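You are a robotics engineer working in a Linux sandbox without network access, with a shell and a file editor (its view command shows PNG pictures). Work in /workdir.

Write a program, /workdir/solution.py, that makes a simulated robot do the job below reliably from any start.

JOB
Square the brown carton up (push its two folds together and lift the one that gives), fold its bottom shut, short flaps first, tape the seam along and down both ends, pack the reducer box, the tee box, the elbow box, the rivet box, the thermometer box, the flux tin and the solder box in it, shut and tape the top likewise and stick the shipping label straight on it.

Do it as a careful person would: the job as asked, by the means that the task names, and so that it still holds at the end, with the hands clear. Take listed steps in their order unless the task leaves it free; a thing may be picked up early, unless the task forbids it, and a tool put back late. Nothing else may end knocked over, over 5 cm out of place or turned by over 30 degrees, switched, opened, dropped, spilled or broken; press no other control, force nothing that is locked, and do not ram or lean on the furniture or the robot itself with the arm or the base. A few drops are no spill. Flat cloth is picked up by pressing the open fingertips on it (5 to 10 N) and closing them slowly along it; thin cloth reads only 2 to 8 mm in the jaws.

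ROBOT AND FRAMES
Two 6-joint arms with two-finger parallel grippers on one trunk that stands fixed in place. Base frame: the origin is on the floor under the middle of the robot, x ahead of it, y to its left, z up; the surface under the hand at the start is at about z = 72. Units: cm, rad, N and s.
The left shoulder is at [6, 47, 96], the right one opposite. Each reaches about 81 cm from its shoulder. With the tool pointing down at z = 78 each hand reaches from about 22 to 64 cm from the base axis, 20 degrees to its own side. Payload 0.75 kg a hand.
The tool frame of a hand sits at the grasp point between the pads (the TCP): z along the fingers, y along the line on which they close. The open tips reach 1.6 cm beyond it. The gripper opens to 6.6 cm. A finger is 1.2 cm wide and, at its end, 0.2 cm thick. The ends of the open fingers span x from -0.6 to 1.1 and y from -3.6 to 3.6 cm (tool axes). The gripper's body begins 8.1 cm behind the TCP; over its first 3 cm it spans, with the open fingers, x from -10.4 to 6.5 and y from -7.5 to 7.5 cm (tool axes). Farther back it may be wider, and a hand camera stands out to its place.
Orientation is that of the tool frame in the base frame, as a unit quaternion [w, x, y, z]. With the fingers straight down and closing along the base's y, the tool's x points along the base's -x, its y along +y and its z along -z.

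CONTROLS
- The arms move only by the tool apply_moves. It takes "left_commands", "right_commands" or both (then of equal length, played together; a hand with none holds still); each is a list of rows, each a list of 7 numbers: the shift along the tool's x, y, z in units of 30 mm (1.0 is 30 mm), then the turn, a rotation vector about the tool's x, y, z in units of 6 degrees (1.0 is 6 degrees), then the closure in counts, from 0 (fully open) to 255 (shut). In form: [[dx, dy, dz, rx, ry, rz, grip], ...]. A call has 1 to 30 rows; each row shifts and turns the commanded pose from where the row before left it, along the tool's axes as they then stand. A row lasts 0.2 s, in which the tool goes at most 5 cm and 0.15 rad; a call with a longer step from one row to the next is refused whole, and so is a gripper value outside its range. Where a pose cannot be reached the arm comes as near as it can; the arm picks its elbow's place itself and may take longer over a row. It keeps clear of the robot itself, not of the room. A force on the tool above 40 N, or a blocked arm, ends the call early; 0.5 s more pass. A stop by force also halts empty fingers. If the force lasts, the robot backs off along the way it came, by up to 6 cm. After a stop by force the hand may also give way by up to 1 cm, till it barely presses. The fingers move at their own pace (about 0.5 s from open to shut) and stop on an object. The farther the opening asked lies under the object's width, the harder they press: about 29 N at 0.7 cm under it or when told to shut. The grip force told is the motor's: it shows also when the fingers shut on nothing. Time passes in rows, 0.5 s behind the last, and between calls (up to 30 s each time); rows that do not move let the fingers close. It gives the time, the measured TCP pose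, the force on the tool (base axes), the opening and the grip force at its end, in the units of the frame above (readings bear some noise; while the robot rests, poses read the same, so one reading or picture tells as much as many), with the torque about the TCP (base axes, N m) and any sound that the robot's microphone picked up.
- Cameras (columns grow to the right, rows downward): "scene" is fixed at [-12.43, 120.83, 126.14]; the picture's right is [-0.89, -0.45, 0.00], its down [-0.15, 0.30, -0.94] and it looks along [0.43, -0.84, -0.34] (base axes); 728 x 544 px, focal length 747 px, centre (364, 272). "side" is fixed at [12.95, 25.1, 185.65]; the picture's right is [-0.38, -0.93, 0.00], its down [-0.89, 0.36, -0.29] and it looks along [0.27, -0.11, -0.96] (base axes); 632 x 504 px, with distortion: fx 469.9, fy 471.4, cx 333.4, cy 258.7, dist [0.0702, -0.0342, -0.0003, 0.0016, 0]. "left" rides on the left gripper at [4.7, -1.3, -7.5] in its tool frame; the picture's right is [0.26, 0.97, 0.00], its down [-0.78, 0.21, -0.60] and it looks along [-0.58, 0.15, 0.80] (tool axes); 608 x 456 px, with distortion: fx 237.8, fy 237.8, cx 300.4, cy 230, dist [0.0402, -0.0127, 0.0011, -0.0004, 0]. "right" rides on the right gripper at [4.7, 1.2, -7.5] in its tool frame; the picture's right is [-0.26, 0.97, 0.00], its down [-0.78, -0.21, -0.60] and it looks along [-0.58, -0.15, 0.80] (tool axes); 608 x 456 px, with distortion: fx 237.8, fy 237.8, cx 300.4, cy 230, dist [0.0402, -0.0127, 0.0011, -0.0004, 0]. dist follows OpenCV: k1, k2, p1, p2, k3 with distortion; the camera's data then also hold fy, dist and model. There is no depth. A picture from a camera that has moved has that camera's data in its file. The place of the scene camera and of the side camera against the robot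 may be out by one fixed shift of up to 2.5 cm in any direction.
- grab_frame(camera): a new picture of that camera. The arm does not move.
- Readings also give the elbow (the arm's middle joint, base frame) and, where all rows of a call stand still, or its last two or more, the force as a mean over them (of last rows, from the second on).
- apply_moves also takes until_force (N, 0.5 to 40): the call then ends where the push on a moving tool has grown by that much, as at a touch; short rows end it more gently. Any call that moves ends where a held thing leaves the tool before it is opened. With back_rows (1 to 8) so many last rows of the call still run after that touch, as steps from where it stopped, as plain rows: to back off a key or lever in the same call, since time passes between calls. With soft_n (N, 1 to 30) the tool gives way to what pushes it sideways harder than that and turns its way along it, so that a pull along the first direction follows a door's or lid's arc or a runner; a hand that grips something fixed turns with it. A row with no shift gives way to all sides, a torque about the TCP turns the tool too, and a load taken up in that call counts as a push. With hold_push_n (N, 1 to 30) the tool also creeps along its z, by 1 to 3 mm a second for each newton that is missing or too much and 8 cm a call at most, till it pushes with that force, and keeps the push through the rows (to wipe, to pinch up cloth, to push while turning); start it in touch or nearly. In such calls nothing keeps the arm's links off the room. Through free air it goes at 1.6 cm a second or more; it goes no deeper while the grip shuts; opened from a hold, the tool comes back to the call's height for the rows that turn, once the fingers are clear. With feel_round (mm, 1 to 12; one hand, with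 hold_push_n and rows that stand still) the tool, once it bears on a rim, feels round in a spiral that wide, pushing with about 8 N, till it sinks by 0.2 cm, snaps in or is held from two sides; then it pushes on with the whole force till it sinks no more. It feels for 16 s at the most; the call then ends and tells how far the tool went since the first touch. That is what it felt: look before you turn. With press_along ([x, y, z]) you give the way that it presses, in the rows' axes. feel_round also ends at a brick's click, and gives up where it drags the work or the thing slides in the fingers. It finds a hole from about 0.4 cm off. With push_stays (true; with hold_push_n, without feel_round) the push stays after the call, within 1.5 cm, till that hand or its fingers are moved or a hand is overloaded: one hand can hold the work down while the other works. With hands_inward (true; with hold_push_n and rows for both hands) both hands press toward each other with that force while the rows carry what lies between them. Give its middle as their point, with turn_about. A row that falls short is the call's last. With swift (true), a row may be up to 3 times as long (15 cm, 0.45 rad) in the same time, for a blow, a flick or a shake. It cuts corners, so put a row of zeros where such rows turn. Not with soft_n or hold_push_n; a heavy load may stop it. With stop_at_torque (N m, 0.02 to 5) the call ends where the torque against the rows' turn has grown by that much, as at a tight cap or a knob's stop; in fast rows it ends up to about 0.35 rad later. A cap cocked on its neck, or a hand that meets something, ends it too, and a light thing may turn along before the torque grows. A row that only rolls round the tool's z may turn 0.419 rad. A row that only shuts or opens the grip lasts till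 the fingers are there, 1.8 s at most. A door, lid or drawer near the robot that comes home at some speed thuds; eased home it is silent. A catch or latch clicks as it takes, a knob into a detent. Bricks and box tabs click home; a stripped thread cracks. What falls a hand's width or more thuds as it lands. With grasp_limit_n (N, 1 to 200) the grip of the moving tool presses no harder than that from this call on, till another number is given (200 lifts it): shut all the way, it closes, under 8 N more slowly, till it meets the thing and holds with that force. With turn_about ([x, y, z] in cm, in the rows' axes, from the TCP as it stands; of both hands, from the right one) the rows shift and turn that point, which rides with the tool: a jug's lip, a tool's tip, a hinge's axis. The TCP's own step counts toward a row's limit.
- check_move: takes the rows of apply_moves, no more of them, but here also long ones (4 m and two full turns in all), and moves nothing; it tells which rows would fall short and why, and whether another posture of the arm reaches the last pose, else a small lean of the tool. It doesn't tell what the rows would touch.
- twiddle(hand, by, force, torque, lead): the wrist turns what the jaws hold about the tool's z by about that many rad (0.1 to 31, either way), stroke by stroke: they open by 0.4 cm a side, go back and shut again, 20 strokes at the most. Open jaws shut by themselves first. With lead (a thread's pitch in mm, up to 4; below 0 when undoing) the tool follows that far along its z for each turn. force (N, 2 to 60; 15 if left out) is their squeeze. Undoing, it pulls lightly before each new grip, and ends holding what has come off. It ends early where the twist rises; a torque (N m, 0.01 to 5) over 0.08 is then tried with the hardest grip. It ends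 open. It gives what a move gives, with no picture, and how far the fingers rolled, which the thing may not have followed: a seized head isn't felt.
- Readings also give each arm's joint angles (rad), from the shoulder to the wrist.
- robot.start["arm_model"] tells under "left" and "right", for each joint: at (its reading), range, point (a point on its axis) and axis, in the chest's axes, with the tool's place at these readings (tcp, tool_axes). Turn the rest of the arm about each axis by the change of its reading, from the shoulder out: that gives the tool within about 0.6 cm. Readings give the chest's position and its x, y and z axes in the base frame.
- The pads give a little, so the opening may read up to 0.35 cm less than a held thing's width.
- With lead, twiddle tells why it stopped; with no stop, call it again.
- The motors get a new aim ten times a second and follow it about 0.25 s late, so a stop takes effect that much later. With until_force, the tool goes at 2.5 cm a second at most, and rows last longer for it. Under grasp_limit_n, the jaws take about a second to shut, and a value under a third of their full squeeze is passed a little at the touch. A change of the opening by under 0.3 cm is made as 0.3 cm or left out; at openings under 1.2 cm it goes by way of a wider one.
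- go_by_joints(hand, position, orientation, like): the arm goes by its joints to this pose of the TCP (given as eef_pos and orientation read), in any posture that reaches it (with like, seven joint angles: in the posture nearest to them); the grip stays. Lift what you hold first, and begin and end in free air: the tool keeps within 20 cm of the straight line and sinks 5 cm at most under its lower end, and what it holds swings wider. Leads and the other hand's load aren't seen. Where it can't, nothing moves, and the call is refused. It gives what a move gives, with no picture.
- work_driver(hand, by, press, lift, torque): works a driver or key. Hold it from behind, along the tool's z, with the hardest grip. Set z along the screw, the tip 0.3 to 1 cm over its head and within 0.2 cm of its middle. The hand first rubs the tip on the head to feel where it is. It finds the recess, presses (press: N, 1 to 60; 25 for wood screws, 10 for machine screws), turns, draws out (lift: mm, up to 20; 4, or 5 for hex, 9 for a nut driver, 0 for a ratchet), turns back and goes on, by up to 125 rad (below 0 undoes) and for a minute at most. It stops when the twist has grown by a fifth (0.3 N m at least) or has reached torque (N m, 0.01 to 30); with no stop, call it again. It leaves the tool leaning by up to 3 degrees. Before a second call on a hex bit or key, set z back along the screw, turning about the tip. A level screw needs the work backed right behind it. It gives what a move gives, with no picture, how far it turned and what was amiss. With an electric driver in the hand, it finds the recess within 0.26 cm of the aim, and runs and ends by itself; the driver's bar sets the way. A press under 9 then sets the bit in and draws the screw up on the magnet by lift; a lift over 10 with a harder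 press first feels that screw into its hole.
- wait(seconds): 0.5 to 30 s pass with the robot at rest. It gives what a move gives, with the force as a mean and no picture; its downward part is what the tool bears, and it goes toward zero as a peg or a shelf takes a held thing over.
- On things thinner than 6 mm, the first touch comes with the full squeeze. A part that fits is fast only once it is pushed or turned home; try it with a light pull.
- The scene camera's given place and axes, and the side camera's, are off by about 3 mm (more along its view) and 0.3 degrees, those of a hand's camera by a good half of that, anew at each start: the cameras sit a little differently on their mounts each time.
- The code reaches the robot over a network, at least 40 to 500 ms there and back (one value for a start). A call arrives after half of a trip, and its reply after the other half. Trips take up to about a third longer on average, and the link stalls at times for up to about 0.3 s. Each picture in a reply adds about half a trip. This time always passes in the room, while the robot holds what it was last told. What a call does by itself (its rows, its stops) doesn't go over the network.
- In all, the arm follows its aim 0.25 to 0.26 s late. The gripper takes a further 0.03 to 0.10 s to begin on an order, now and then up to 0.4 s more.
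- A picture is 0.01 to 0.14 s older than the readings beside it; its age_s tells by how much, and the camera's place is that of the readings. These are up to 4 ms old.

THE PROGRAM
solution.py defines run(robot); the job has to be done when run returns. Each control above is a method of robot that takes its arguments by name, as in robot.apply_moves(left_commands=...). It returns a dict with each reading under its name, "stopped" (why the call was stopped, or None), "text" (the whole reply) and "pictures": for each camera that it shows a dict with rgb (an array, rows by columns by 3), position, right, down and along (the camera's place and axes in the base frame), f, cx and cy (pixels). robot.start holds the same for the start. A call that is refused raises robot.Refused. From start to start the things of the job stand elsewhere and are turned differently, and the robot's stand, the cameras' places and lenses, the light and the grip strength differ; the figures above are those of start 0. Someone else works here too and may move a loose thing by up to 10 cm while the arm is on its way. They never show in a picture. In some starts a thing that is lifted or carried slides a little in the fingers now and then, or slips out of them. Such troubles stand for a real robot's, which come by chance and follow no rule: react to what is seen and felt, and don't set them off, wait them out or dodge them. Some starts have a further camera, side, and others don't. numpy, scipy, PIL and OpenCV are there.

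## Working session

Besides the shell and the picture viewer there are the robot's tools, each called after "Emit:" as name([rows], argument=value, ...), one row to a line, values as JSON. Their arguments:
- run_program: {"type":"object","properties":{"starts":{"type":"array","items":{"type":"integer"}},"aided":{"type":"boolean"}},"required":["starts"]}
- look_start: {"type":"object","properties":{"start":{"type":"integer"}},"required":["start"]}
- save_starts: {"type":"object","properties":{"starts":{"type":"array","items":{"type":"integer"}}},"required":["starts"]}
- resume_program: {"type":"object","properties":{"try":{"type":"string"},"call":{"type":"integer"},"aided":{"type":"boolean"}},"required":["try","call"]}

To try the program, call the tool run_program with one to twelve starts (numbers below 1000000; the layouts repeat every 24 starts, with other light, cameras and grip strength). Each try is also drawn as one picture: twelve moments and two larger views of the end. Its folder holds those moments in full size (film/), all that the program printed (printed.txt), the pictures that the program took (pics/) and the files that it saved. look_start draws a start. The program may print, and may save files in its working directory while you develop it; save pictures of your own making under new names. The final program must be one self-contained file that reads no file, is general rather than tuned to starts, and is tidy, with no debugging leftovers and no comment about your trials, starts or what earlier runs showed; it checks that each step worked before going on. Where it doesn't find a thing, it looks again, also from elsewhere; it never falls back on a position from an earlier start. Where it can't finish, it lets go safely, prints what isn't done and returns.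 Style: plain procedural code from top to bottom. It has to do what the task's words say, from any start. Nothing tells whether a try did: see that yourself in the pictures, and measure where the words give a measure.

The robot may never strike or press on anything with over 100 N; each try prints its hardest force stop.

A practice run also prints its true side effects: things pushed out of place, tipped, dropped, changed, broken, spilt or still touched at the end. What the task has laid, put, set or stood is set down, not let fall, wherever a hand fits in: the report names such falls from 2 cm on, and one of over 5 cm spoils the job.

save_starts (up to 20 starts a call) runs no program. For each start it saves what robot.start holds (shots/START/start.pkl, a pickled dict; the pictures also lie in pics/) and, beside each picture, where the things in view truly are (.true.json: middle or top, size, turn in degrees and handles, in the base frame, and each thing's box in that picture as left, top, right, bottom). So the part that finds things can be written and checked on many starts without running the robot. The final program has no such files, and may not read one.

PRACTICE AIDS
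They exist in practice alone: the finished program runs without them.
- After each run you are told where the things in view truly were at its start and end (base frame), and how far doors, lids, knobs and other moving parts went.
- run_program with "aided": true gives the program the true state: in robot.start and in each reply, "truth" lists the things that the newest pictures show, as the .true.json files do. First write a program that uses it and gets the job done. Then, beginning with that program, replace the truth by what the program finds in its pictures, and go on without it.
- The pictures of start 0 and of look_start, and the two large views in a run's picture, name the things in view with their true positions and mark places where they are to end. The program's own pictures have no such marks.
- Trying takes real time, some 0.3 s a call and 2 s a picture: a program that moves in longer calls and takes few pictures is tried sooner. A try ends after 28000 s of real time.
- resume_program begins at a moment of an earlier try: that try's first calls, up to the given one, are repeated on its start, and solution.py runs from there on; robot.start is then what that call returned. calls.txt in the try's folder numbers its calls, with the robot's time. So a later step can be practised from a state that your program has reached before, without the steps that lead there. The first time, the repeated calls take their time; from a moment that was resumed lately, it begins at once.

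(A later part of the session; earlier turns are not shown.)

Emit:
run_program(starts=[11,16,7,20], aided=true)

```text
start 11: the program ran to its end; ended at 503 s after 255 calls; force stops 2, the hardest at 48 N; side effects: none; picture: runs/078_start11/film.png
truly, at the start (base frame, cm): brown carton middle [45.8, 3.1, 72.2], turned -96.0 degrees; reducer box middle [64.0, 32.9, 75.2], turned -103.0 degrees; brown carton inside top [41.4, 3.6, 80.8], turned -96.0 degrees; tee box middle [61.4, 22.8, 74.8], turned -108.0 degrees; elbow box middle [56.5, 34.9, 74.6], turned -104.0 degrees; rivet box middle [53.8, 24.8, 74.5], turned -101.0 degrees; thermometer box middle [48.9, 36.8, 74.7], turned -107.0 degrees; flux tin middle [46.3, 26.8, 74.6], turned -105.0 degrees; solder box middle [41.4, 38.8, 75.0], turned -102.0 degrees; shipping label middle [50.8, -47.9, 80.7], turned -89.0 degrees; brown carton back bottom flap middle [34.8, -12.8, 73.2], turned to 0.0 degrees (shut 90.0, open 0.0); brown carton front bottom flap middle [36.5, 4.1, 72.2], turned to 0.0 degrees (shut 90.0, open 0.0); brown carton left bottom flap middle [37.2, 7.5, 72.9], turned to 0.0 degrees (shut 90.0, open 0.0); brown carton back wall middle [44.1, -13.8, 73.2], turned to 178.0 degrees (shut 90.0, open 0.0); brown carton right bottom flap middle [34.8, -16.4, 72.5], turned to -0.0 degrees (shut 90.0, open 0.0); brown carton left wall middle [46.2, 6.6, 72.9], turned to 2.0 degrees (shut 90.0, open 0.0)
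truly, at the end (base frame, cm): brown carton middle [34.9, 6.4, 85.6], turned -82.0 degrees; reducer box middle [64.0, 32.9, 75.2], turned -103.0 degrees; brown carton inside top [43.5, 7.6, 90.1], turned -82.0 degrees; tee box middle [61.4, 22.8, 74.8], turned -108.0 degrees; elbow box middle [56.5, 34.9, 74.6], turned -104.0 degrees; rivet box middle [53.8, 24.8, 74.5], turned -101.0 degrees; thermometer box middle [48.9, 36.8, 74.7], turned -107.0 degrees; flux tin middle [46.3, 26.8, 74.6], turned -105.0 degrees; solder box middle [41.4, 38.8, 75.0], turned -102.0 degrees; shipping label middle [50.8, -47.9, 80.7], turned -89.0 degrees; brown carton left wall middle [41.9, 19.4, 85.6], turned to 87.7 degrees (shut 90.0, open 0.0); brown carton left bottom flap middle [42.3, 15.1, 90.3], turned to 89.7 degrees (shut 90.0, open 0.0); red tape gun middle [43.0, -31.9, 76.1], turned 9.0 degrees; tape board middle [43.6, -41.1, 72.6], turned -89.0 degrees; label feeder middle [53.4, -47.8, 76.9], turned -89.0 degrees; brown carton left top flap middle [41.9, 19.2, 76.6], turned to 1.4 degrees (shut 90.0, open 0.0)
truly, parts that move: brown carton back bottom flap turns from 90 (shut) to 0 (open) degrees: 0 at the start, -4.4 to 90.3 on the way, 90 at the end; brown carton front bottom flap turns from 90 (shut) to 0 (open) degrees: 0 at the start, -1.4 to 90.3 on the way, 90 at the end; brown carton left bottom flap turns from 90 (shut) to 0 (open) degrees: 0 at the start, 0 to 105.7 on the way, 89.7 at the end; brown carton back wall turns from 90 (shut) to 0 (open) degrees: 178 at the start, 87.4 to 178 on the way, 92.3 at the end; brown carton right bottom flap turns from 90 (shut) to 0 (open) degrees: -0 at the start, -0 to 104.9 on the way, 89.7 at the end; brown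 carton left wall turns from 90 (shut) to 0 (open) degrees: 2 at the start, 2 to 92.6 on the way, 87.7 at the end; brown carton right wall turns from 90 (shut) to 0 (open) degrees: 2 at the start, 2 to 92.6 on the way, 87.7 at the end; brown carton back top flap turns from 90 (shut) to 0 (open) degrees: 0 at the start, 0 to 0 on the way, 0 at the end
Trying to tip the carton onto its side: stopped in row 5 (left hand): the force on the tool passed its limit at 45 N (the readings are from after the stop); the commanded pose is now the measured one
Trying to tip the carton onto its side: the carton has moved
Trying to tip the carton onto its side: the carton has moved
Trying to tip the carton onto its side: stopped in row 16 (right hand): the force on the tool passed its limit at 48 N (the readings are from after the stop); the commanded pose is now the measured one
Not done: tip the carton onto its side; stand it on its bottom; spread the top flaps; pack the reducer box; pack the tee box; pack the elbow box; pack the rivet box; pack the thermometer box; pack the flux tin; pack the solder box; fold the short top flaps and the far one; fold the near top flap; tape the top seam; stick the label on

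start 16: the program ran to its end; ended at 817 s after 400 calls; force stops 0; side effects: none; picture: runs/078_start16/film.png
truly, at the start (base frame, cm): brown carton middle [42.2, 13.8, 72.2], turned -87.0 degrees; reducer box middle [55.7, 44.0, 75.2], turned -88.0 degrees; brown carton inside top [37.7, 13.6, 80.8], turned -87.0 degrees; tee box middle [55.8, 33.6, 74.8], turned -93.0 degrees; elbow box middle [47.9, 43.9, 74.6], turned -89.0 degrees; rivet box middle [48.0, 33.5, 74.5], turned -86.0 degrees; thermometer box middle [40.1, 43.8, 74.7], turned -92.0 degrees; flux tin middle [40.2, 33.4, 74.6], turned -90.0 degrees; solder box middle [32.3, 43.8, 75.0], turned -87.0 degrees; shipping label middle [52.8, -39.1, 80.7], turned -95.0 degrees; brown carton back bottom flap middle [33.8, -3.7, 73.2], turned to 0.0 degrees (shut 90.0, open 0.0); brown carton front bottom flap middle [32.8, 13.3, 72.2], turned to 0.0 degrees (shut 90.0, open 0.0); brown carton back wall middle [43.1, -3.1, 73.2], turned to 178.0 degrees (shut 90.0, open 0.0); order board middle [44.0, 38.7, 72.6], turned -90.0 degrees; brown carton left bottom flap middle [33.0, 16.8, 72.9], turned to 0.0 degrees (shut 90.0, open 0.0); brown carton left wall middle [42.0, 17.3, 72.9], turned to 2.0 degrees (shut 90.0, open 0.0)
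truly, at the end (base frame, cm): brown carton middle [40.3, 2.9, 77.2], turned -97.0 degrees; reducer box middle [35.3, -5.0, 74.7], turned -96.0 degrees; brown carton inside top [31.6, 3.9, 72.8], turned -97.0 degrees; tee box middle [36.9, 11.5, 74.3], turned -89.0 degrees; elbow box middle [36.0, 3.2, 73.7], turned -97.0 degrees; rivet box middle [26.8, -5.3, 74.0], turned -93.0 degrees; thermometer box middle [28.9, 11.7, 74.2], turned -97.0 degrees; flux tin middle [27.9, 0.0, 74.1], turned 6.0 degrees; solder box middle [27.8, 5.1, 74.1], turned 175.0 degrees; shipping label middle [52.8, -39.1, 80.7], turned -95.0 degrees; order board middle [44.0, 38.7, 72.6], turned -90.0 degrees; tape board middle [46.5, -31.5, 72.6], turned -95.0 degrees; label feeder middle [55.4, -39.3, 76.9], turned -95.0 degrees; brown carton left wall middle [33.0, 15.7, 77.2], turned to 87.7 degrees (shut 90.0, open 0.0); brown carton left top flap middle [32.7, 11.4, 82.1], turned to 88.1 degrees (shut 90.0, open 0.0); red tape gun middle [47.5, -23.7, 76.1], turned 6.0 degrees
truly, parts that move: brown carton back bottom flap turns from 90 (shut) to 0 (open) degrees: 0 at the start, -2.3 to 90.3 on the way, 90 at the end; brown carton front bottom flap turns from 90 (shut) to 0 (open) degrees: 0 at the start, -1.5 to 90.3 on the way, 90 at the end; brown carton back wall turns from 90 (shut) to 0 (open) degrees: 178 at the start, 87.8 to 178 on the way, 92.3 at the end; brown carton left bottom flap turns from 90 (shut) to 0 (open) degrees: 0 at the start, 0 to 106.5 on the way, 89.7 at the end; brown carton left wall turns from 90 (shut) to 0 (open) degrees: 2 at the start, 2 to 92.2 on the way, 87.7 at the end; brown carton left top flap turns from 90 (shut) to 0 (open) degrees: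 0 at the start, -4.9 to 109.4 on the way, 88.1 at the end; brown carton front top flap turns from 90 (shut) to 0 (open) degrees: 0 at the start, -24.2 to 65.5 on the way, 15.3 at the end; brown carton right bottom flap turns from 90 (shut) to 0 (open) degrees: -0 at the start, -0 to 110 on the way, 89.7 at the end
Trying to fold the short top flaps and the far one: the carton has moved
Trying to fold the short top flaps and the far one: the carton has moved
Trying to fold the short top flaps and the far one: the fingers have missed the far flap
Trying to fold the short top flaps and the far one: the fingers have missed the far flap
Not done: fold the short top flaps and the far one; fold the near top flap; tape the top seam; stick the label on

start 7: the program ran to its end; ended at 918 s after 428 calls; force stops 1, the hardest at 46 N; side effects: none; picture: runs/078_start7/film.png
truly, at the start (base frame, cm): brown carton middle [38.5, 9.0, 72.2], turned -90.0 degrees; reducer box middle [50.5, 46.5, 75.2], turned -71.0 degrees; brown carton inside top [34.0, 9.0, 80.8], turned -90.0 degrees; tee box middle [53.6, 36.6, 74.8], turned -76.0 degrees; elbow box middle [43.1, 44.1, 74.6], turned -72.0 degrees; rivet box middle [46.2, 34.2, 74.5], turned -69.0 degrees; thermometer box middle [35.6, 41.8, 74.7], turned -75.0 degrees; flux tin middle [38.7, 31.9, 74.6], turned -73.0 degrees; solder box middle [28.2, 39.4, 75.0], turned -70.0 degrees; shipping label middle [49.0, -44.0, 80.7], turned -90.0 degrees; brown carton front bottom flap middle [29.1, 9.0, 72.2], turned to 0.0 degrees (shut 90.0, open 0.0); brown carton back bottom flap middle [29.1, -8.0, 73.2], turned to 0.0 degrees (shut 90.0, open 0.0); brown carton left bottom flap middle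 [29.5, 12.5, 72.9], turned to 0.0 degrees (shut 90.0, open 0.0); brown carton back wall middle [38.5, -8.0, 73.2], turned to 178.0 degrees (shut 90.0, open 0.0); brown carton left wall middle [38.5, 12.5, 72.9], turned to 2.0 degrees (shut 90.0, open 0.0); order board middle [40.9, 38.0, 72.6], turned -73.0 degrees
truly, at the end (base frame, cm): brown carton middle [45.7, 5.4, 77.2], turned -92.0 degrees; reducer box middle [41.8, -2.9, 74.7], turned -91.0 degrees; brown carton inside top [37.1, 5.7, 72.8], turned -92.0 degrees; tee box middle [41.6, 13.9, 74.3], turned -90.0 degrees; elbow box middle [42.0, 5.5, 73.7], turned -90.0 degrees; rivet box middle [33.1, -3.7, 74.0], turned 88.0 degrees; thermometer box middle [33.3, 13.5, 74.2], turned -87.0 degrees; flux tin middle [33.5, 1.1, 74.1], turned -61.0 degrees; solder box middle [28.2, 39.4, 75.0], turned -70.0 degrees; shipping label middle [49.0, -44.0, 80.7], turned -90.0 degrees; brown carton left top flap middle [37.5, 17.6, 86.2], turned to -0.6 degrees (shut 90.0, open 0.0); tape board middle [42.0, -37.0, 72.6], turned -90.0 degrees; red tape gun middle [41.9, -28.6, 76.1], turned -1.0 degrees; order board middle [40.9, 38.0, 72.6], turned -73.0 degrees; label feeder middle [51.6, -44.0, 76.9], turned -90.0 degrees; brown carton left wall middle [37.5, 17.6, 77.2], turned to 87.7 degrees (shut 90.0, open 0.0)
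truly, parts that move: brown carton front bottom flap turns from 90 (shut) to 0 (open) degrees: 0 at the start, -1.4 to 90.3 on the way, 90 at the end; brown carton back bottom flap turns from 90 (shut) to 0 (open) degrees: 0 at the start, 0 to 90.3 on the way, 90 at the end; brown carton left bottom flap turns from 90 (shut) to 0 (open) degrees: 0 at the start, 0 to 106.6 on the way, 89.7 at the end; brown carton back wall turns from 90 (shut) to 0 (open) degrees: 178 at the start, 91.1 to 178 on the way, 92.3 at the end; brown carton left wall turns from 90 (shut) to 0 (open) degrees: 2 at the start, 2 to 89.9 on the way, 87.7 at the end; brown carton back top flap turns from 90 (shut) to 0 (open) degrees: 0 at the start, -23.6 to 0 on the way, -8.3 at the end; brown carton right bottom flap turns from 90 (shut) to 0 (open) degrees: -0 at the start, -0 to 110.1 on the way, 89.7 at the end; brown carton left top flap turns from 90 (shut) to 0 (open) degrees: 0 at the start, -0.8 to 0 on the way, -0.6 at the end
Trying to square the carton up: stopped in row 6 (right hand): the force on the tool passed its limit at 46 N (the readings are from after the stop); the commanded pose is now the measured one
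Trying to square the carton up: a finger has slipped off the carton's fold
Trying to tip the carton onto its side: stopped in row 8 (right hand): the arm was blocked (hand on something outside); the commanded pose is now the measured one
Trying to pack the solder box: the solder box is not where it was
Trying to pack the solder box: the solder box is not where it was
Trying to pack the solder box: the solder box is not where it was
Trying to pack the solder box: the solder box is not to be seen
Not done: pack the solder box; fold the short top flaps and the far one; fold the near top flap; tape the top seam; stick the label on

start 20: the program ran to its end; ended at 939 s after 466 calls; force stops 0; side effects: none; picture: runs/078_start20/film.png
truly, at the start (base frame, cm): brown carton middle [37.7, 13.1, 72.2], turned -74.0 degrees; reducer box middle [40.1, 37.7, 75.2], turned -178.0 degrees; brown carton inside top [33.4, 11.9, 80.8], turned -74.0 degrees; tee box middle [29.7, 37.7, 74.8], turned 177.0 degrees; elbow box middle [40.1, 45.5, 74.6], turned -179.0 degrees; rivet box middle [29.7, 45.5, 74.5], turned -176.0 degrees; thermometer box middle [40.1, 53.3, 74.7], turned 178.0 degrees; flux tin middle [29.7, 53.3, 74.6], turned 180.0 degrees; solder box middle [40.2, 61.1, 75.0], turned -177.0 degrees; shipping label middle [55.7, -39.3, 80.7], turned -82.0 degrees; brown carton front bottom flap middle [28.6, 10.6, 72.2], turned to 0.0 degrees (shut 90.0, open 0.0); brown carton left bottom flap middle [28.1, 14.1, 72.9], turned to 0.0 degrees (shut 90.0, open 0.0); brown carton back bottom flap middle [33.2, -5.8, 73.2], turned to 0.0 degrees (shut 90.0, open 0.0); brown carton left wall middle [36.7, 16.5, 72.9], turned to 2.0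 degrees (shut 90.0, open 0.0); brown carton back wall middle [42.3, -3.2, 73.2], turned to 178.0 degrees (shut 90.0, open 0.0); brown carton front top flap middle [46.7, 15.6, 72.2], turned to 0.0 degrees (shut 90.0, open 0.0)
truly, at the end (base frame, cm): brown carton middle [44.4, 9.6, 77.2], turned -33.0 degrees; shipping label middle [38.1, -2.0, 82.5], turned 57.0 degrees; order board middle [34.9, 49.4, 72.6], turned 180.0 degrees; tape board middle [47.8, -33.3, 72.6], turned -82.0 degrees; red tape gun middle [45.3, -23.3, 76.1], turned 33.0 degrees; label feeder middle [58.3, -39.0, 76.9], turned -82.0 degrees; brown carton left top flap middle [33.4, 6.6, 81.9], turned to 89.8 degrees (shut 90.0, open 0.0); brown carton left wall middle [29.7, 8.8, 77.2], turned to 87.7 degrees (shut 90.0, open 0.0); brown carton front top flap middle [42.1, 6.0, 82.3], turned to 90.1 degrees (shut 90.0, open 0.0); carton leaflet middle [69.0, 39.9, 85.3], turned -95.0 degrees; brown carton back wall middle [35.5, -5.3, 77.2], turned to 92.3 degrees (shut 90.0, open 0.0)
truly, parts that move: brown carton front bottom flap turns from 90 (shut) to 0 (open) degrees: 0 at the start, -1.4 to 90.3 on the way, 90 at the end; brown carton left bottom flap turns from 90 (shut) to 0 (open) degrees: 0 at the start, 0 to 106.7 on the way, 89.7 at the end; brown carton back bottom flap turns from 90 (shut) to 0 (open) degrees: 0 at the start, -1.2 to 90.3 on the way, 90 at the end; brown carton left wall turns from 90 (shut) to 0 (open) degrees: 2 at the start, 2 to 91.6 on the way, 87.7 at the end; brown carton back wall turns from 90 (shut) to 0 (open) degrees: 178 at the start, 88.4 to 178 on the way, 92.3 at the end; brown carton front top flap turns from 90 (shut) to 0 (open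) degrees: 0 at the start, -25.1 to 90.3 on the way, 90.1 at the end; brown carton left top flap turns from 90 (shut) to 0 (open) degrees: 0 at the start, -0.2 to 107.4 on the way, 89.8 at the end; brown carton right wall turns from 90 (shut) to 0 (open) degrees: 2 at the start, 2 to 91.6 on the way, 87.7 at the end
Trying to pack the flux tin: the flux tin is not where it was
The label lies 0 degrees off the carton's edges.
The carton is packed, taped and labelled.
```

```bash
cd /workdir; for s in 11 16 7 20; do echo == $s; grep -h -E "TAPE|TROUBLE|gun err|found gun|CHECKPOINT (6|19|20)" runs/078_start$s/log.txt | cut -c1-150; done; sed -n '/CHECKPOINT 6/,$p' runs/078_start11/log.txt | cut -c1-230 | grep -v "stand_back\|park" | head -30
```

```text
== 11
found gun [43.6 -32.1 1.6] 0.77 0.6
found gun [43.2 -32.3 1.6] 0.77 0.61
gun err [0 -0.1 0.6]
TAPE [[62 70 66 65 96 95 98] [63 69 54 53 52 57 62]]
CHECKPOINT 6 tip the carton onto its side call 186 cpu 30
TROUBLE tip the carton onto its side stopped in row 5 (left hand): the force on the tool passed its limit at 45 N (the readings are from after the sto
TROUBLE tip the carton onto its side the carton has moved
TROUBLE tip the carton onto its side the carton has moved
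TROUBLE tip the carton onto its side stopped in row 16 (right hand): the force on the tool passed its limit at 48 N (the readings are from after the s
== 16
found gun [46.5 -22.7 -5.6] 0.79 0.55
found gun [46.6 -22.5 -5.6] 0.81 0.58
gun err [-0.5 0.2 -0.6]
TAPE [[58 68 66 65 93 92 91] [65 55 51 51 50 58 63]]
CHECKPOINT 6 tip the carton onto its side call 185 cpu 33
TROUBLE fold the short top flaps and the far one the carton has moved
TROUBLE fold the short top flaps and the far one the carton has moved
TROUBLE fold the short top flaps and the far one the fingers have missed the far flap
TROUBLE fold the short top flaps and the far one the fingers have missed the far flap
== 7
found gun [41.8 -28.5 -0 ] 0.65 0.58
TROUBLE square the carton up stopped in row 6 (right hand): the force on the tool passed its limit at 46 N (the readings are from after the stop); the
TROUBLE square the carton up a finger has slipped off the carton's fold
found gun [41.9 -28.6 -0.4] 0.66 0.69
gun err [-0 -0.4 -0.4]
TAPE [[63 69 65 67 96 98 53] [71 65 57 55 54 60 68]]
CHECKPOINT 6 tip the carton onto its side call 238 cpu 48
TROUBLE tip the carton onto its side stopped in row 8 (right hand): the arm was blocked (hand on something outside); the commanded pose is now the mea
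TROUBLE pack the solder box the solder box is not where it was
TROUBLE pack the solder box the solder box is not where it was
TROUBLE pack the solder box the solder box is not where it was
TROUBLE pack the solder box the solder box is not to be seen
== 20
found gun [45.9 -24.7 7.6] 0.64 0.66
found gun [45.9 -24.7 7.6] 0.71 0.66
gun err [-0.6 -0.1 -0.4]
TAPE [[59 71 70 54 99 97 96] [66 60 50 51 49 60 68]]
CHECKPOINT 6 tip the carton onto its side call 181 cpu 31
TROUBLE pack the flux tin the flux tin is not where it was
found gun [45 -24.1 19.6] 0.62 0.61
gun err [-0.5 -0.2 0.6]
found gun [45 -24.1 19.6] 0.65 0.61
gun err [-0.5 -0.2 0.6]
TAPE [[59 69 73 68 90 88 86] [75 64 53 53 70 67 64]]
CHECKPOINT 19 stick the label on call 434 cpu 55
CHECKPOINT 20 end call 464 cpu 56
CHECKPOINT 6 tip the carton onto its side call 186 cpu 30
slant left (50, 45) 0.19
[190 355] carry_round:1448 l p[21 4.1 97.9] d[0 0.1 -0.1] a0 F[1 6 1] o6.61
[191 356] carry_round:1448 l p[20.9 4 91.7] d[-0 -0 -0.2] a1 F[0 -1 1] o3.80
slant right (50, 55) 0.32
[192 359] carry_round:1448 r p[52.2 -12.2 91.6] d[0.3 -0.1 -0.3] a1 F[1 1 2] o3.78
[193] SEEN carry_round:1449 [38.9 0.3 152.6] [90 90 90 90] 0.77 moved [0.1 0 0 ] err [0.4 0.3 0.6] z 85.6 left b=90 left wall=88 right b=90
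CLEAR carry_round:1450 left fixed -1.0
[194 360] carry_round:1450 l p[22.4 3.5 85.6] d[0 0.2 0.6] a0 F[-1 5 1] o3.80 r p[50.5 -11.3 84.9] d[-0.2 0.1 0.1] a1 F[3 0 1] o3.78 SHORT left row 2 (row 2: the arm would meet the robot's body; short by 0.4 cm and 0.0 rad)
CLEAR carry_round:1451 left fixed -1.0
[195 362] carry_round:1451 l p[22.5 3.1 85.4] d[-1.7 0.7 0.5] a1 F[-0 5 2] o3.80 r p[50.2 -11.4 84.3] d[1.2 -0.9 -0.5] a0 F[12 4 -5] o3.78 SHORT left row 1 (row 1: the arm would meet the robot's body; short by 0.5 cm and 0.0 rad)
CLEAR carry_round:1452 left fixed -0.2
[196 368] carry_round:1452 l p[39.6 13.1 92.6] d[-1.2 -2.7 2 ] a5 F[-6 6 14] o3.58 r p[43.6 -13.2 91.6] d[2.9 -1.1 1 ] a4 F[-6 -2 0] o3.78
[197 370] carry_round:1452 l p[42.7 13.4 92.4] d[0.3 -2.6 6.7] a8 F[0 1 6] o3.62 r p[46.2 -12.9 90 ] d[3.9 -0.9 4.3] a8 F[1 -0 4] o3.85 STOP row 5 (left hand): the force on the tool passed its limit at 45 N (the readings are from 
TROUBLE tip the carton onto its side stopped in row 5 (left hand): the force on the tool passed its limit at 45 N (the readings are from after the stop); the commanded pose is now the measured one clock: 369.9 left_eef_pos: [40.56
[199] truth (array([43.3, 0 , 85.6]), 102.0) back b=90 left b=90 left wall=88 right b=90
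tipped? [0.32, 0.44]
[208] SEEN has_tipped:1465 [40.5 3.7 180.1] [90 90 90 90] 0.32 moved [0 0 0] err [-2.1 3.8 78.1] z 85.6 left b=90 left wall=88
slant left (50, 25) 0.1
[209 392] carry_round:1448 l p[22.9 -1 97.6] d[-0.1 0.1 -0.5] a1 F[0 9 -1] o3.76
[210 393] carry_round:1448 l p[22.9 -1 91.7] d[-0.2 0.1 -0.4] a1 F[-1 -1 2] o3.76
slant right (50, 25) -0.02
MARGIN right -0.11 [0.5 1.3 0.2 0.9 2.2 -2.5] [0.4 0.3 0.2 0.8 0.5 -3 ] [0.7 1.3 2.2 2 2.2 -1 ]
LIMIT carry_round:1448 right joint 2 -0.04
STRETCH carry_round:1448 right 0.23
[211 399] carry_round:1448 r p[43.1 -10.5 92.1] d[0.5 -0.3 0.1] a1 F[1 -2 5] o3.76
[212] SEEN carry_round:1449 [38.6 3.4 191.9] [90 90 90 90] 0.51 moved [-2 -0.3 11.8] err [-3.6 2.9 89.9] z 85.6 back b=90 front b=90 right b=90
TROUBLE tip the carton onto its side the carton has moved
[214] truth (array([42.2, 0.4, 85.6]), 102.0) back b=90 front b=90 right b=90
tipped? [0.49, 0.69]
```

```bash
cd /workdir/dev; cat src/85_pack.py src/90_label.py
```

```text
# ---------------------------------------------------------------- packing

# Each item's place along the carton, its row, and the side from which it is slid up to a wall or neighbour.
SLOTS = {"reducer box": (-8.2, -1, 1), "tee box": (8.3, -1, -1), "elbow box": (0.1, -1, 0), "rivet box": (-9.0, 1, 1),
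         "thermometer box": (8.1, 1, -1), "flux tin": (-4.2, 1, 1), "solder box": (1.2, 1, 0)}
FLOOR = 2 * CARD - 2 * HALF_HEIGHT - CARD


def tip_onto_side():
    tip_over(HALF_TURNED, [0] * 4, free_spot(43, 2, 90), {"left": (4.5, -1), "right": (4.5, -1)})


def tip_upright():
    tip_over(UPRIGHT, [0] * 4, free_spot(37, 5, 90), {"left": (2.5, 0), "right": (2.5, 0)})


def spread_long_flaps():
    """Bends the long flaps outward to make room for the hand."""
    def push(hand, angle, away=0, up=0):
        out = MIRROR[hand] * Y
        normal = out * cos(angle) - Z * sin(angle)
        point = HALF_WIDTH * out + 6.5 * (Z * cos(angle) + out * sin(angle)) + up * Z
        point -= (away + 0.6 + 0.7 * max(0, 1 - angle / 20)) * normal
        R = turn(Y, -22 * MIRROR[hand]) @ leaning(90 * MIRROR[hand], 0)
        return on_carton(tips_at(point, R, 0, 5 * normal * min(1, angle / 8) * (away == 0)))

    for hand in HANDS:
        travel(hand, push(hand, 0, 1.2, 5), push(hand, 0), push(hand, 32))
    confirm_carton()
    move(step=2, **{hand: push(hand, 0, 1.2) for hand in HANDS})
    move(step=1, **{hand: [push(hand, angle) for angle in (0, 8, 20, 32)] for hand in HANDS})
    move(step=1.5, **{hand: [push(hand, 10, 1), push(hand, 10, 1, 7)] for hand in HANDS})
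    S.flaps = [0, 0, -10, -10]
    park("right")


def packing_way(name, pose, facing, quarter, sideways):
    """Aims for grasping an item, lifting it, and lowering it into its slot with the hand leaning over the middle."""
    _, width, height = S.sizes[name]
    x, row, approach = SLOTS[name]
    pitch = np.interp(facing * x, (-8, -4, 0, 4, 8), (-24, -5, 12, 22, 32))
    azimuth = pose[2] + 90 * quarter
    R = leaning(azimuth, np.clip(pitch, -22, 27))
    middle = vec(pose[0], pose[1], level_at(pose) + height / 2)
    grasp = tips_at(middle + (height / 2 - 1.1) * Z + 0.9 * R[:, 2], R, min(OPEN, width + 2))
    held = (middle - grasp.p) @ R
    grasp = tips_at(backed(grasp, -1.6).p, turn(heading(azimuth), sideways) @ R, grasp.opening)
    lowering = []
    for up, share, short in ((21, 0.3, 3), (14, 0.6, 2.2), (9, 0.9, 1.6), (4, 1, 1.2), (1, 1, 1), (0.4, 1, 0), (0, 1, 0)):
        R = turn(X, 20 * row * share) @ leaning(90 - 90 * facing, pitch * (share if x > 0 else 1))
        place = vec(x + short * approach, 3.8 * row * share, FLOOR + up + height / 2 * cos(20) + width / 2 * sin(20))
        lowering.append(on_carton(Aim(place - R @ held, R)))
    return grasp, lowering


def plan_packing(name, pose):
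    """The way to take an item that suits the arm's joints and keeps the hand clear."""
    blocks = surroundings([name, "order board"])[1:] + carton_blocks(S.carton, S.flaps)

    def merit(choice):
        grasp, lowering = packing_way(name, pose, *choice)
        margin, path = max(joint_paths("left", [grasp, shifted(grasp, 21 * Z)] + lowering[:3:2] + lowering[-1:]), key=lambda way: way[0])
        free = room(hand_points("left", grasp.opening), [grasp, backed(grasp, 4), shifted(grasp, 12 * Z), lowering[-1]], blocks)
        return (2 * min(margin, 0.3) + 0.3 * min(path[:, 2].min(), 1.2) - 0.05 * effort("left", path[0])
                + 0.5 * min(free[:3].min(), 1.2) + 0.2 * min(free[3], 1) - 0.02 * abs(choice[2]))

    length, width, _ = S.sizes[name]
    quarters = (0, 2) if length - width > 1 else (0, 1, 2, 3)
    choice = max(itertools.product((1, -1), quarters, (0, 12, -12)), key=merit)
    note("   plan", name, choice, round(merit(choice), 2))  #D
    return choice


def look_for(name):
    """Searches the table and the carton for an item, on whichever side it may lie."""
    length, width, height = ITEMS[name][1:]
    board = S.things["order board"]
    between = (board + S.carton) / 2
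    for spot in (board, S.carton, between - 10 * X, between + 10 * X, board + 12 * Y):
        travel("left", Aim(vec(np.clip(spot[0], 28, 54), spot[1], 101), DOWNWARD, OPEN))
        views = [look("left")]
        fits = {size: find_item(name, size, views, spot, 24)
                for size in ((length, width, height), (length, height, width), (width, height, length))}
        size = max(fits, key=lambda size: fits[size][1])
        if fits[size][1] > 0.9:
            S.things[name], S.sizes[name] = fits[size][0], size
            compare_item(name, fits[size][0])  #D
            return
    raise Trouble(f"the {name} is not to be seen")


def hover_over(name):
    """Brings the left hand over an item and looks at it from there. Returns its pose and the way to take it."""
    for _ in range(3):
        pose = S.things[name]
        choice = plan_packing(name, pose)
        grasp, lowering = packing_way(name, pose, *choice)
        travel("left", shifted(grasp, 9 * Z), grasp, shifted(grasp, 21 * Z), *lowering)
        seen, certainty = find_item(name, S.sizes[name], [look("left")], pose, 12)
        check(certainty > 0.75, f"the {name} is not where it was")
        compare_item(name, seen)  #D
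        length, width, _ = S.sizes[name]
        seen[2] = pose[2] + (length > width) * wrap(seen[2] - pose[2], 180 if length - width > 1 else 90)
        S.things[name] = seen
        if norm((seen - pose) * vec(1, 1, 0.1)) < 2:
            break
    return seen, choice


def set_down(grasp):
    """Takes the item in the left hand back to where it stood."""
    high = shifted(grasp, 21 * Z)._replace(opening=0)
    move(step=2, left=shifted(aimed("left"), max(0, high.p[2] - aimed("left").p[2]) * Z))
    move(step=2.5, left=[high, grasp._replace(opening=0)])
    set_fingers("left", grasp.opening)
    S.arm["left"].put_back = None


def pack(name):
    if S.failures or name not in S.things:
        S.things.pop(name, None)
        see_carton()
        look_for(name)
    if (np.abs(in_carton(vec(*S.things[name][:2], 0))[:2]) < (HALF_LENGTH, HALF_WIDTH)).all():
        del S.things[name]
        return
    pose, choice = hover_over(name)
    see_carton()
    grasp, lowering = packing_way(name, pose, *choice)
    move(free=True, left=shifted(grasp, 3.5 * Z))
    move(step=1.5, left=grasp)
    set_fingers("left", 0)
    check(abs(opening_of("left") - S.sizes[name][1]) < 1, f"the fingers have missed the {name}")
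    del S.things[name]
    S.arm["left"].put_back = partial(set_down, grasp)
    move(free=True, left=[shifted(grasp, 21 * Z)._replace(opening=0), lowering[0]])
    move(step=1.8, left=lowering[1:-3])
    move(step=0.8, left=lowering[-3:])
    check(opening_of("left") > 1, f"the {name} has slipped from the fingers")
    set_fingers("left", opening_of("left") + 1.5)
    S.arm["left"].put_back = None
    move(step=2.5, left=lowering[-4::-1])
    compare_packed(name)  #D

# ---------------------------------------------------------------- the label

LABEL_PINCH, LABEL_PLACE = vec(-4.2, 1, 0), vec(0, 4, CARD)


def pinching_label(azimuth):
    """The axes of a hand that pinches a corner of a label whose length runs toward the azimuth."""
    return turn(Z, azimuth) @ turn(Y, 15) @ leaning(-30, 90, 90)


def at_feeder(pose, back, up, opening=None):
    return tips_at(placed(LABEL_PINCH + vec(-back, 0, LABEL_LIES + 0.2 + up), pose), pinching_label(pose[2]), opening)


def laying(forward, up, opening=None):
    return on_carton(tips_at(LABEL_PLACE + LABEL_PINCH + vec(forward, 0, up), pinching_label(0), opening))


def dabbing(place, up, force=0):
    return on_carton(tips_at(place + up * Z, leaning(180, 20), 4, -force * Z))


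def label_on_carton():
    """Where the label lies on the carton, and how far it is askew; None if it isn't there."""
    see_carton()
    height = on_carton(Aim(LABEL_PLACE, np.eye(3))).p[2]
    pose = find_label([S.view], S.carton, 12, height)
    return None if pose is None else (in_carton(vec(*pose[:2], height)), pose[2] - S.carton[2])


def take_label():
    """Draws the label from its feeder and brings it over the carton."""
    pose = S.things["label feeder"]
    for _ in range(3):
        travel("right", at_feeder(pose, 5, 9, 2.5), at_feeder(pose, 0, 0), at_feeder(pose, 10, 14), laying(1.3, 10), laying(0, 1.3))
        seen = find_label(overview(), pose, 14, LABEL_LIES)
        check(seen is not None, "the label is not to be seen")
        astray, pose = norm(seen[:2] - pose[:2]), seen
        S.things["label feeder"] = pose
        if astray < 1.5:
            break
    move(step=2, free=True, right=at_feeder(pose, 5, 0))
    settle("right")
    move(step=1, right=at_feeder(pose, 0, 0))
    set_fingers("right", 0)
    move(step=1.5, right=[at_feeder(pose, 3, 2), at_feeder(pose, 10, 6)])
    move(step=3, free=True, right=[at_feeder(pose, 10, 14), laying(1.3, 10)])
    see_carton()
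    check(find_label([S.view], pose, 2, LABEL_LIES) is None, "the label has stayed on its feeder")


def lay_label():
    """Lays the label on the near flap beside the seam, where the left hand holds it while the right lets go."""
    move(step=2, free=True, right=laying(1.3, 6.5))
    settle("right")
    peek("right", "side"); true_label()  #D
    move(step=0.6, right=[laying(1.3, 5), laying(0.6, 3), laying(0.1, 1.4)])
    place = LABEL_PLACE + X
    travel("left", dabbing(place, 7), dabbing(place, 0), dabbing(place - 6 * X, 0))
    move(free=True, left=dabbing(place, 2))
    move(step=0.7, left=[dabbing(place, 0), dabbing(place, 0, 10)])
    move(rest=2, right=laying(0, 1.2, 1))
    move(step=0.8, right=[backed(laying(0, 1.2), 3), shifted(backed(laying(0, 1.2), 6), 3 * Z)])
    park("right")


def press_label_on(middle):
    for x in (-2, -4.8, 4.8):
        place = middle + x * X
        move(step=1.2, left=[shifted(aimed("left"), 0 * Z), shifted(aimed("left"), 2 * Z), dabbing(place, 2),
                             dabbing(place, 0), dabbing(place, 0, 10)])
    move(left=[dabbing(place, 0), dabbing(place, 8)])
    park("left")


def stick_label():
    lying = S.failures and label_on_carton()
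    if lying:
        travel("left", dabbing(lying[0], 4), dabbing(lying[0] - 5 * X, 0), dabbing(lying[0] + 5 * X, 0))
        press_label_on(lying[0])
    else:
        take_label()
        lay_label()
        press_label_on(LABEL_PLACE)
    lying = label_on_carton()
    peek("scene"); true_label(); note("   label seen", lying)  #D
    check(lying, "the label is not on the carton")
    print(f"The label lies {abs(lying[1]):.0f} degrees off the carton's edges.")
```

```bash
cd /workdir && wc -l dev/src/*.py && ls runs | tail -12
```

```text
   123 dev/src/10_geometry.py
    82 dev/src/20_arm.py
   282 dev/src/30_motion.py
   206 dev/src/40_vision.py
   193 dev/src/50_survey.py
   162 dev/src/55_things.py
   149 dev/src/60_table.py
   450 dev/src/70_carton.py
   274 dev/src/80_tape.py
   144 dev/src/85_pack.py
    89 dev/src/90_label.py
    72 dev/src/95_run.py
  2226 total
072_start16
072_start2
072_start5
073_start5
074_start5
075_start5
076_start5
077_start5
078_start11
078_start16
078_start20
078_start7
```

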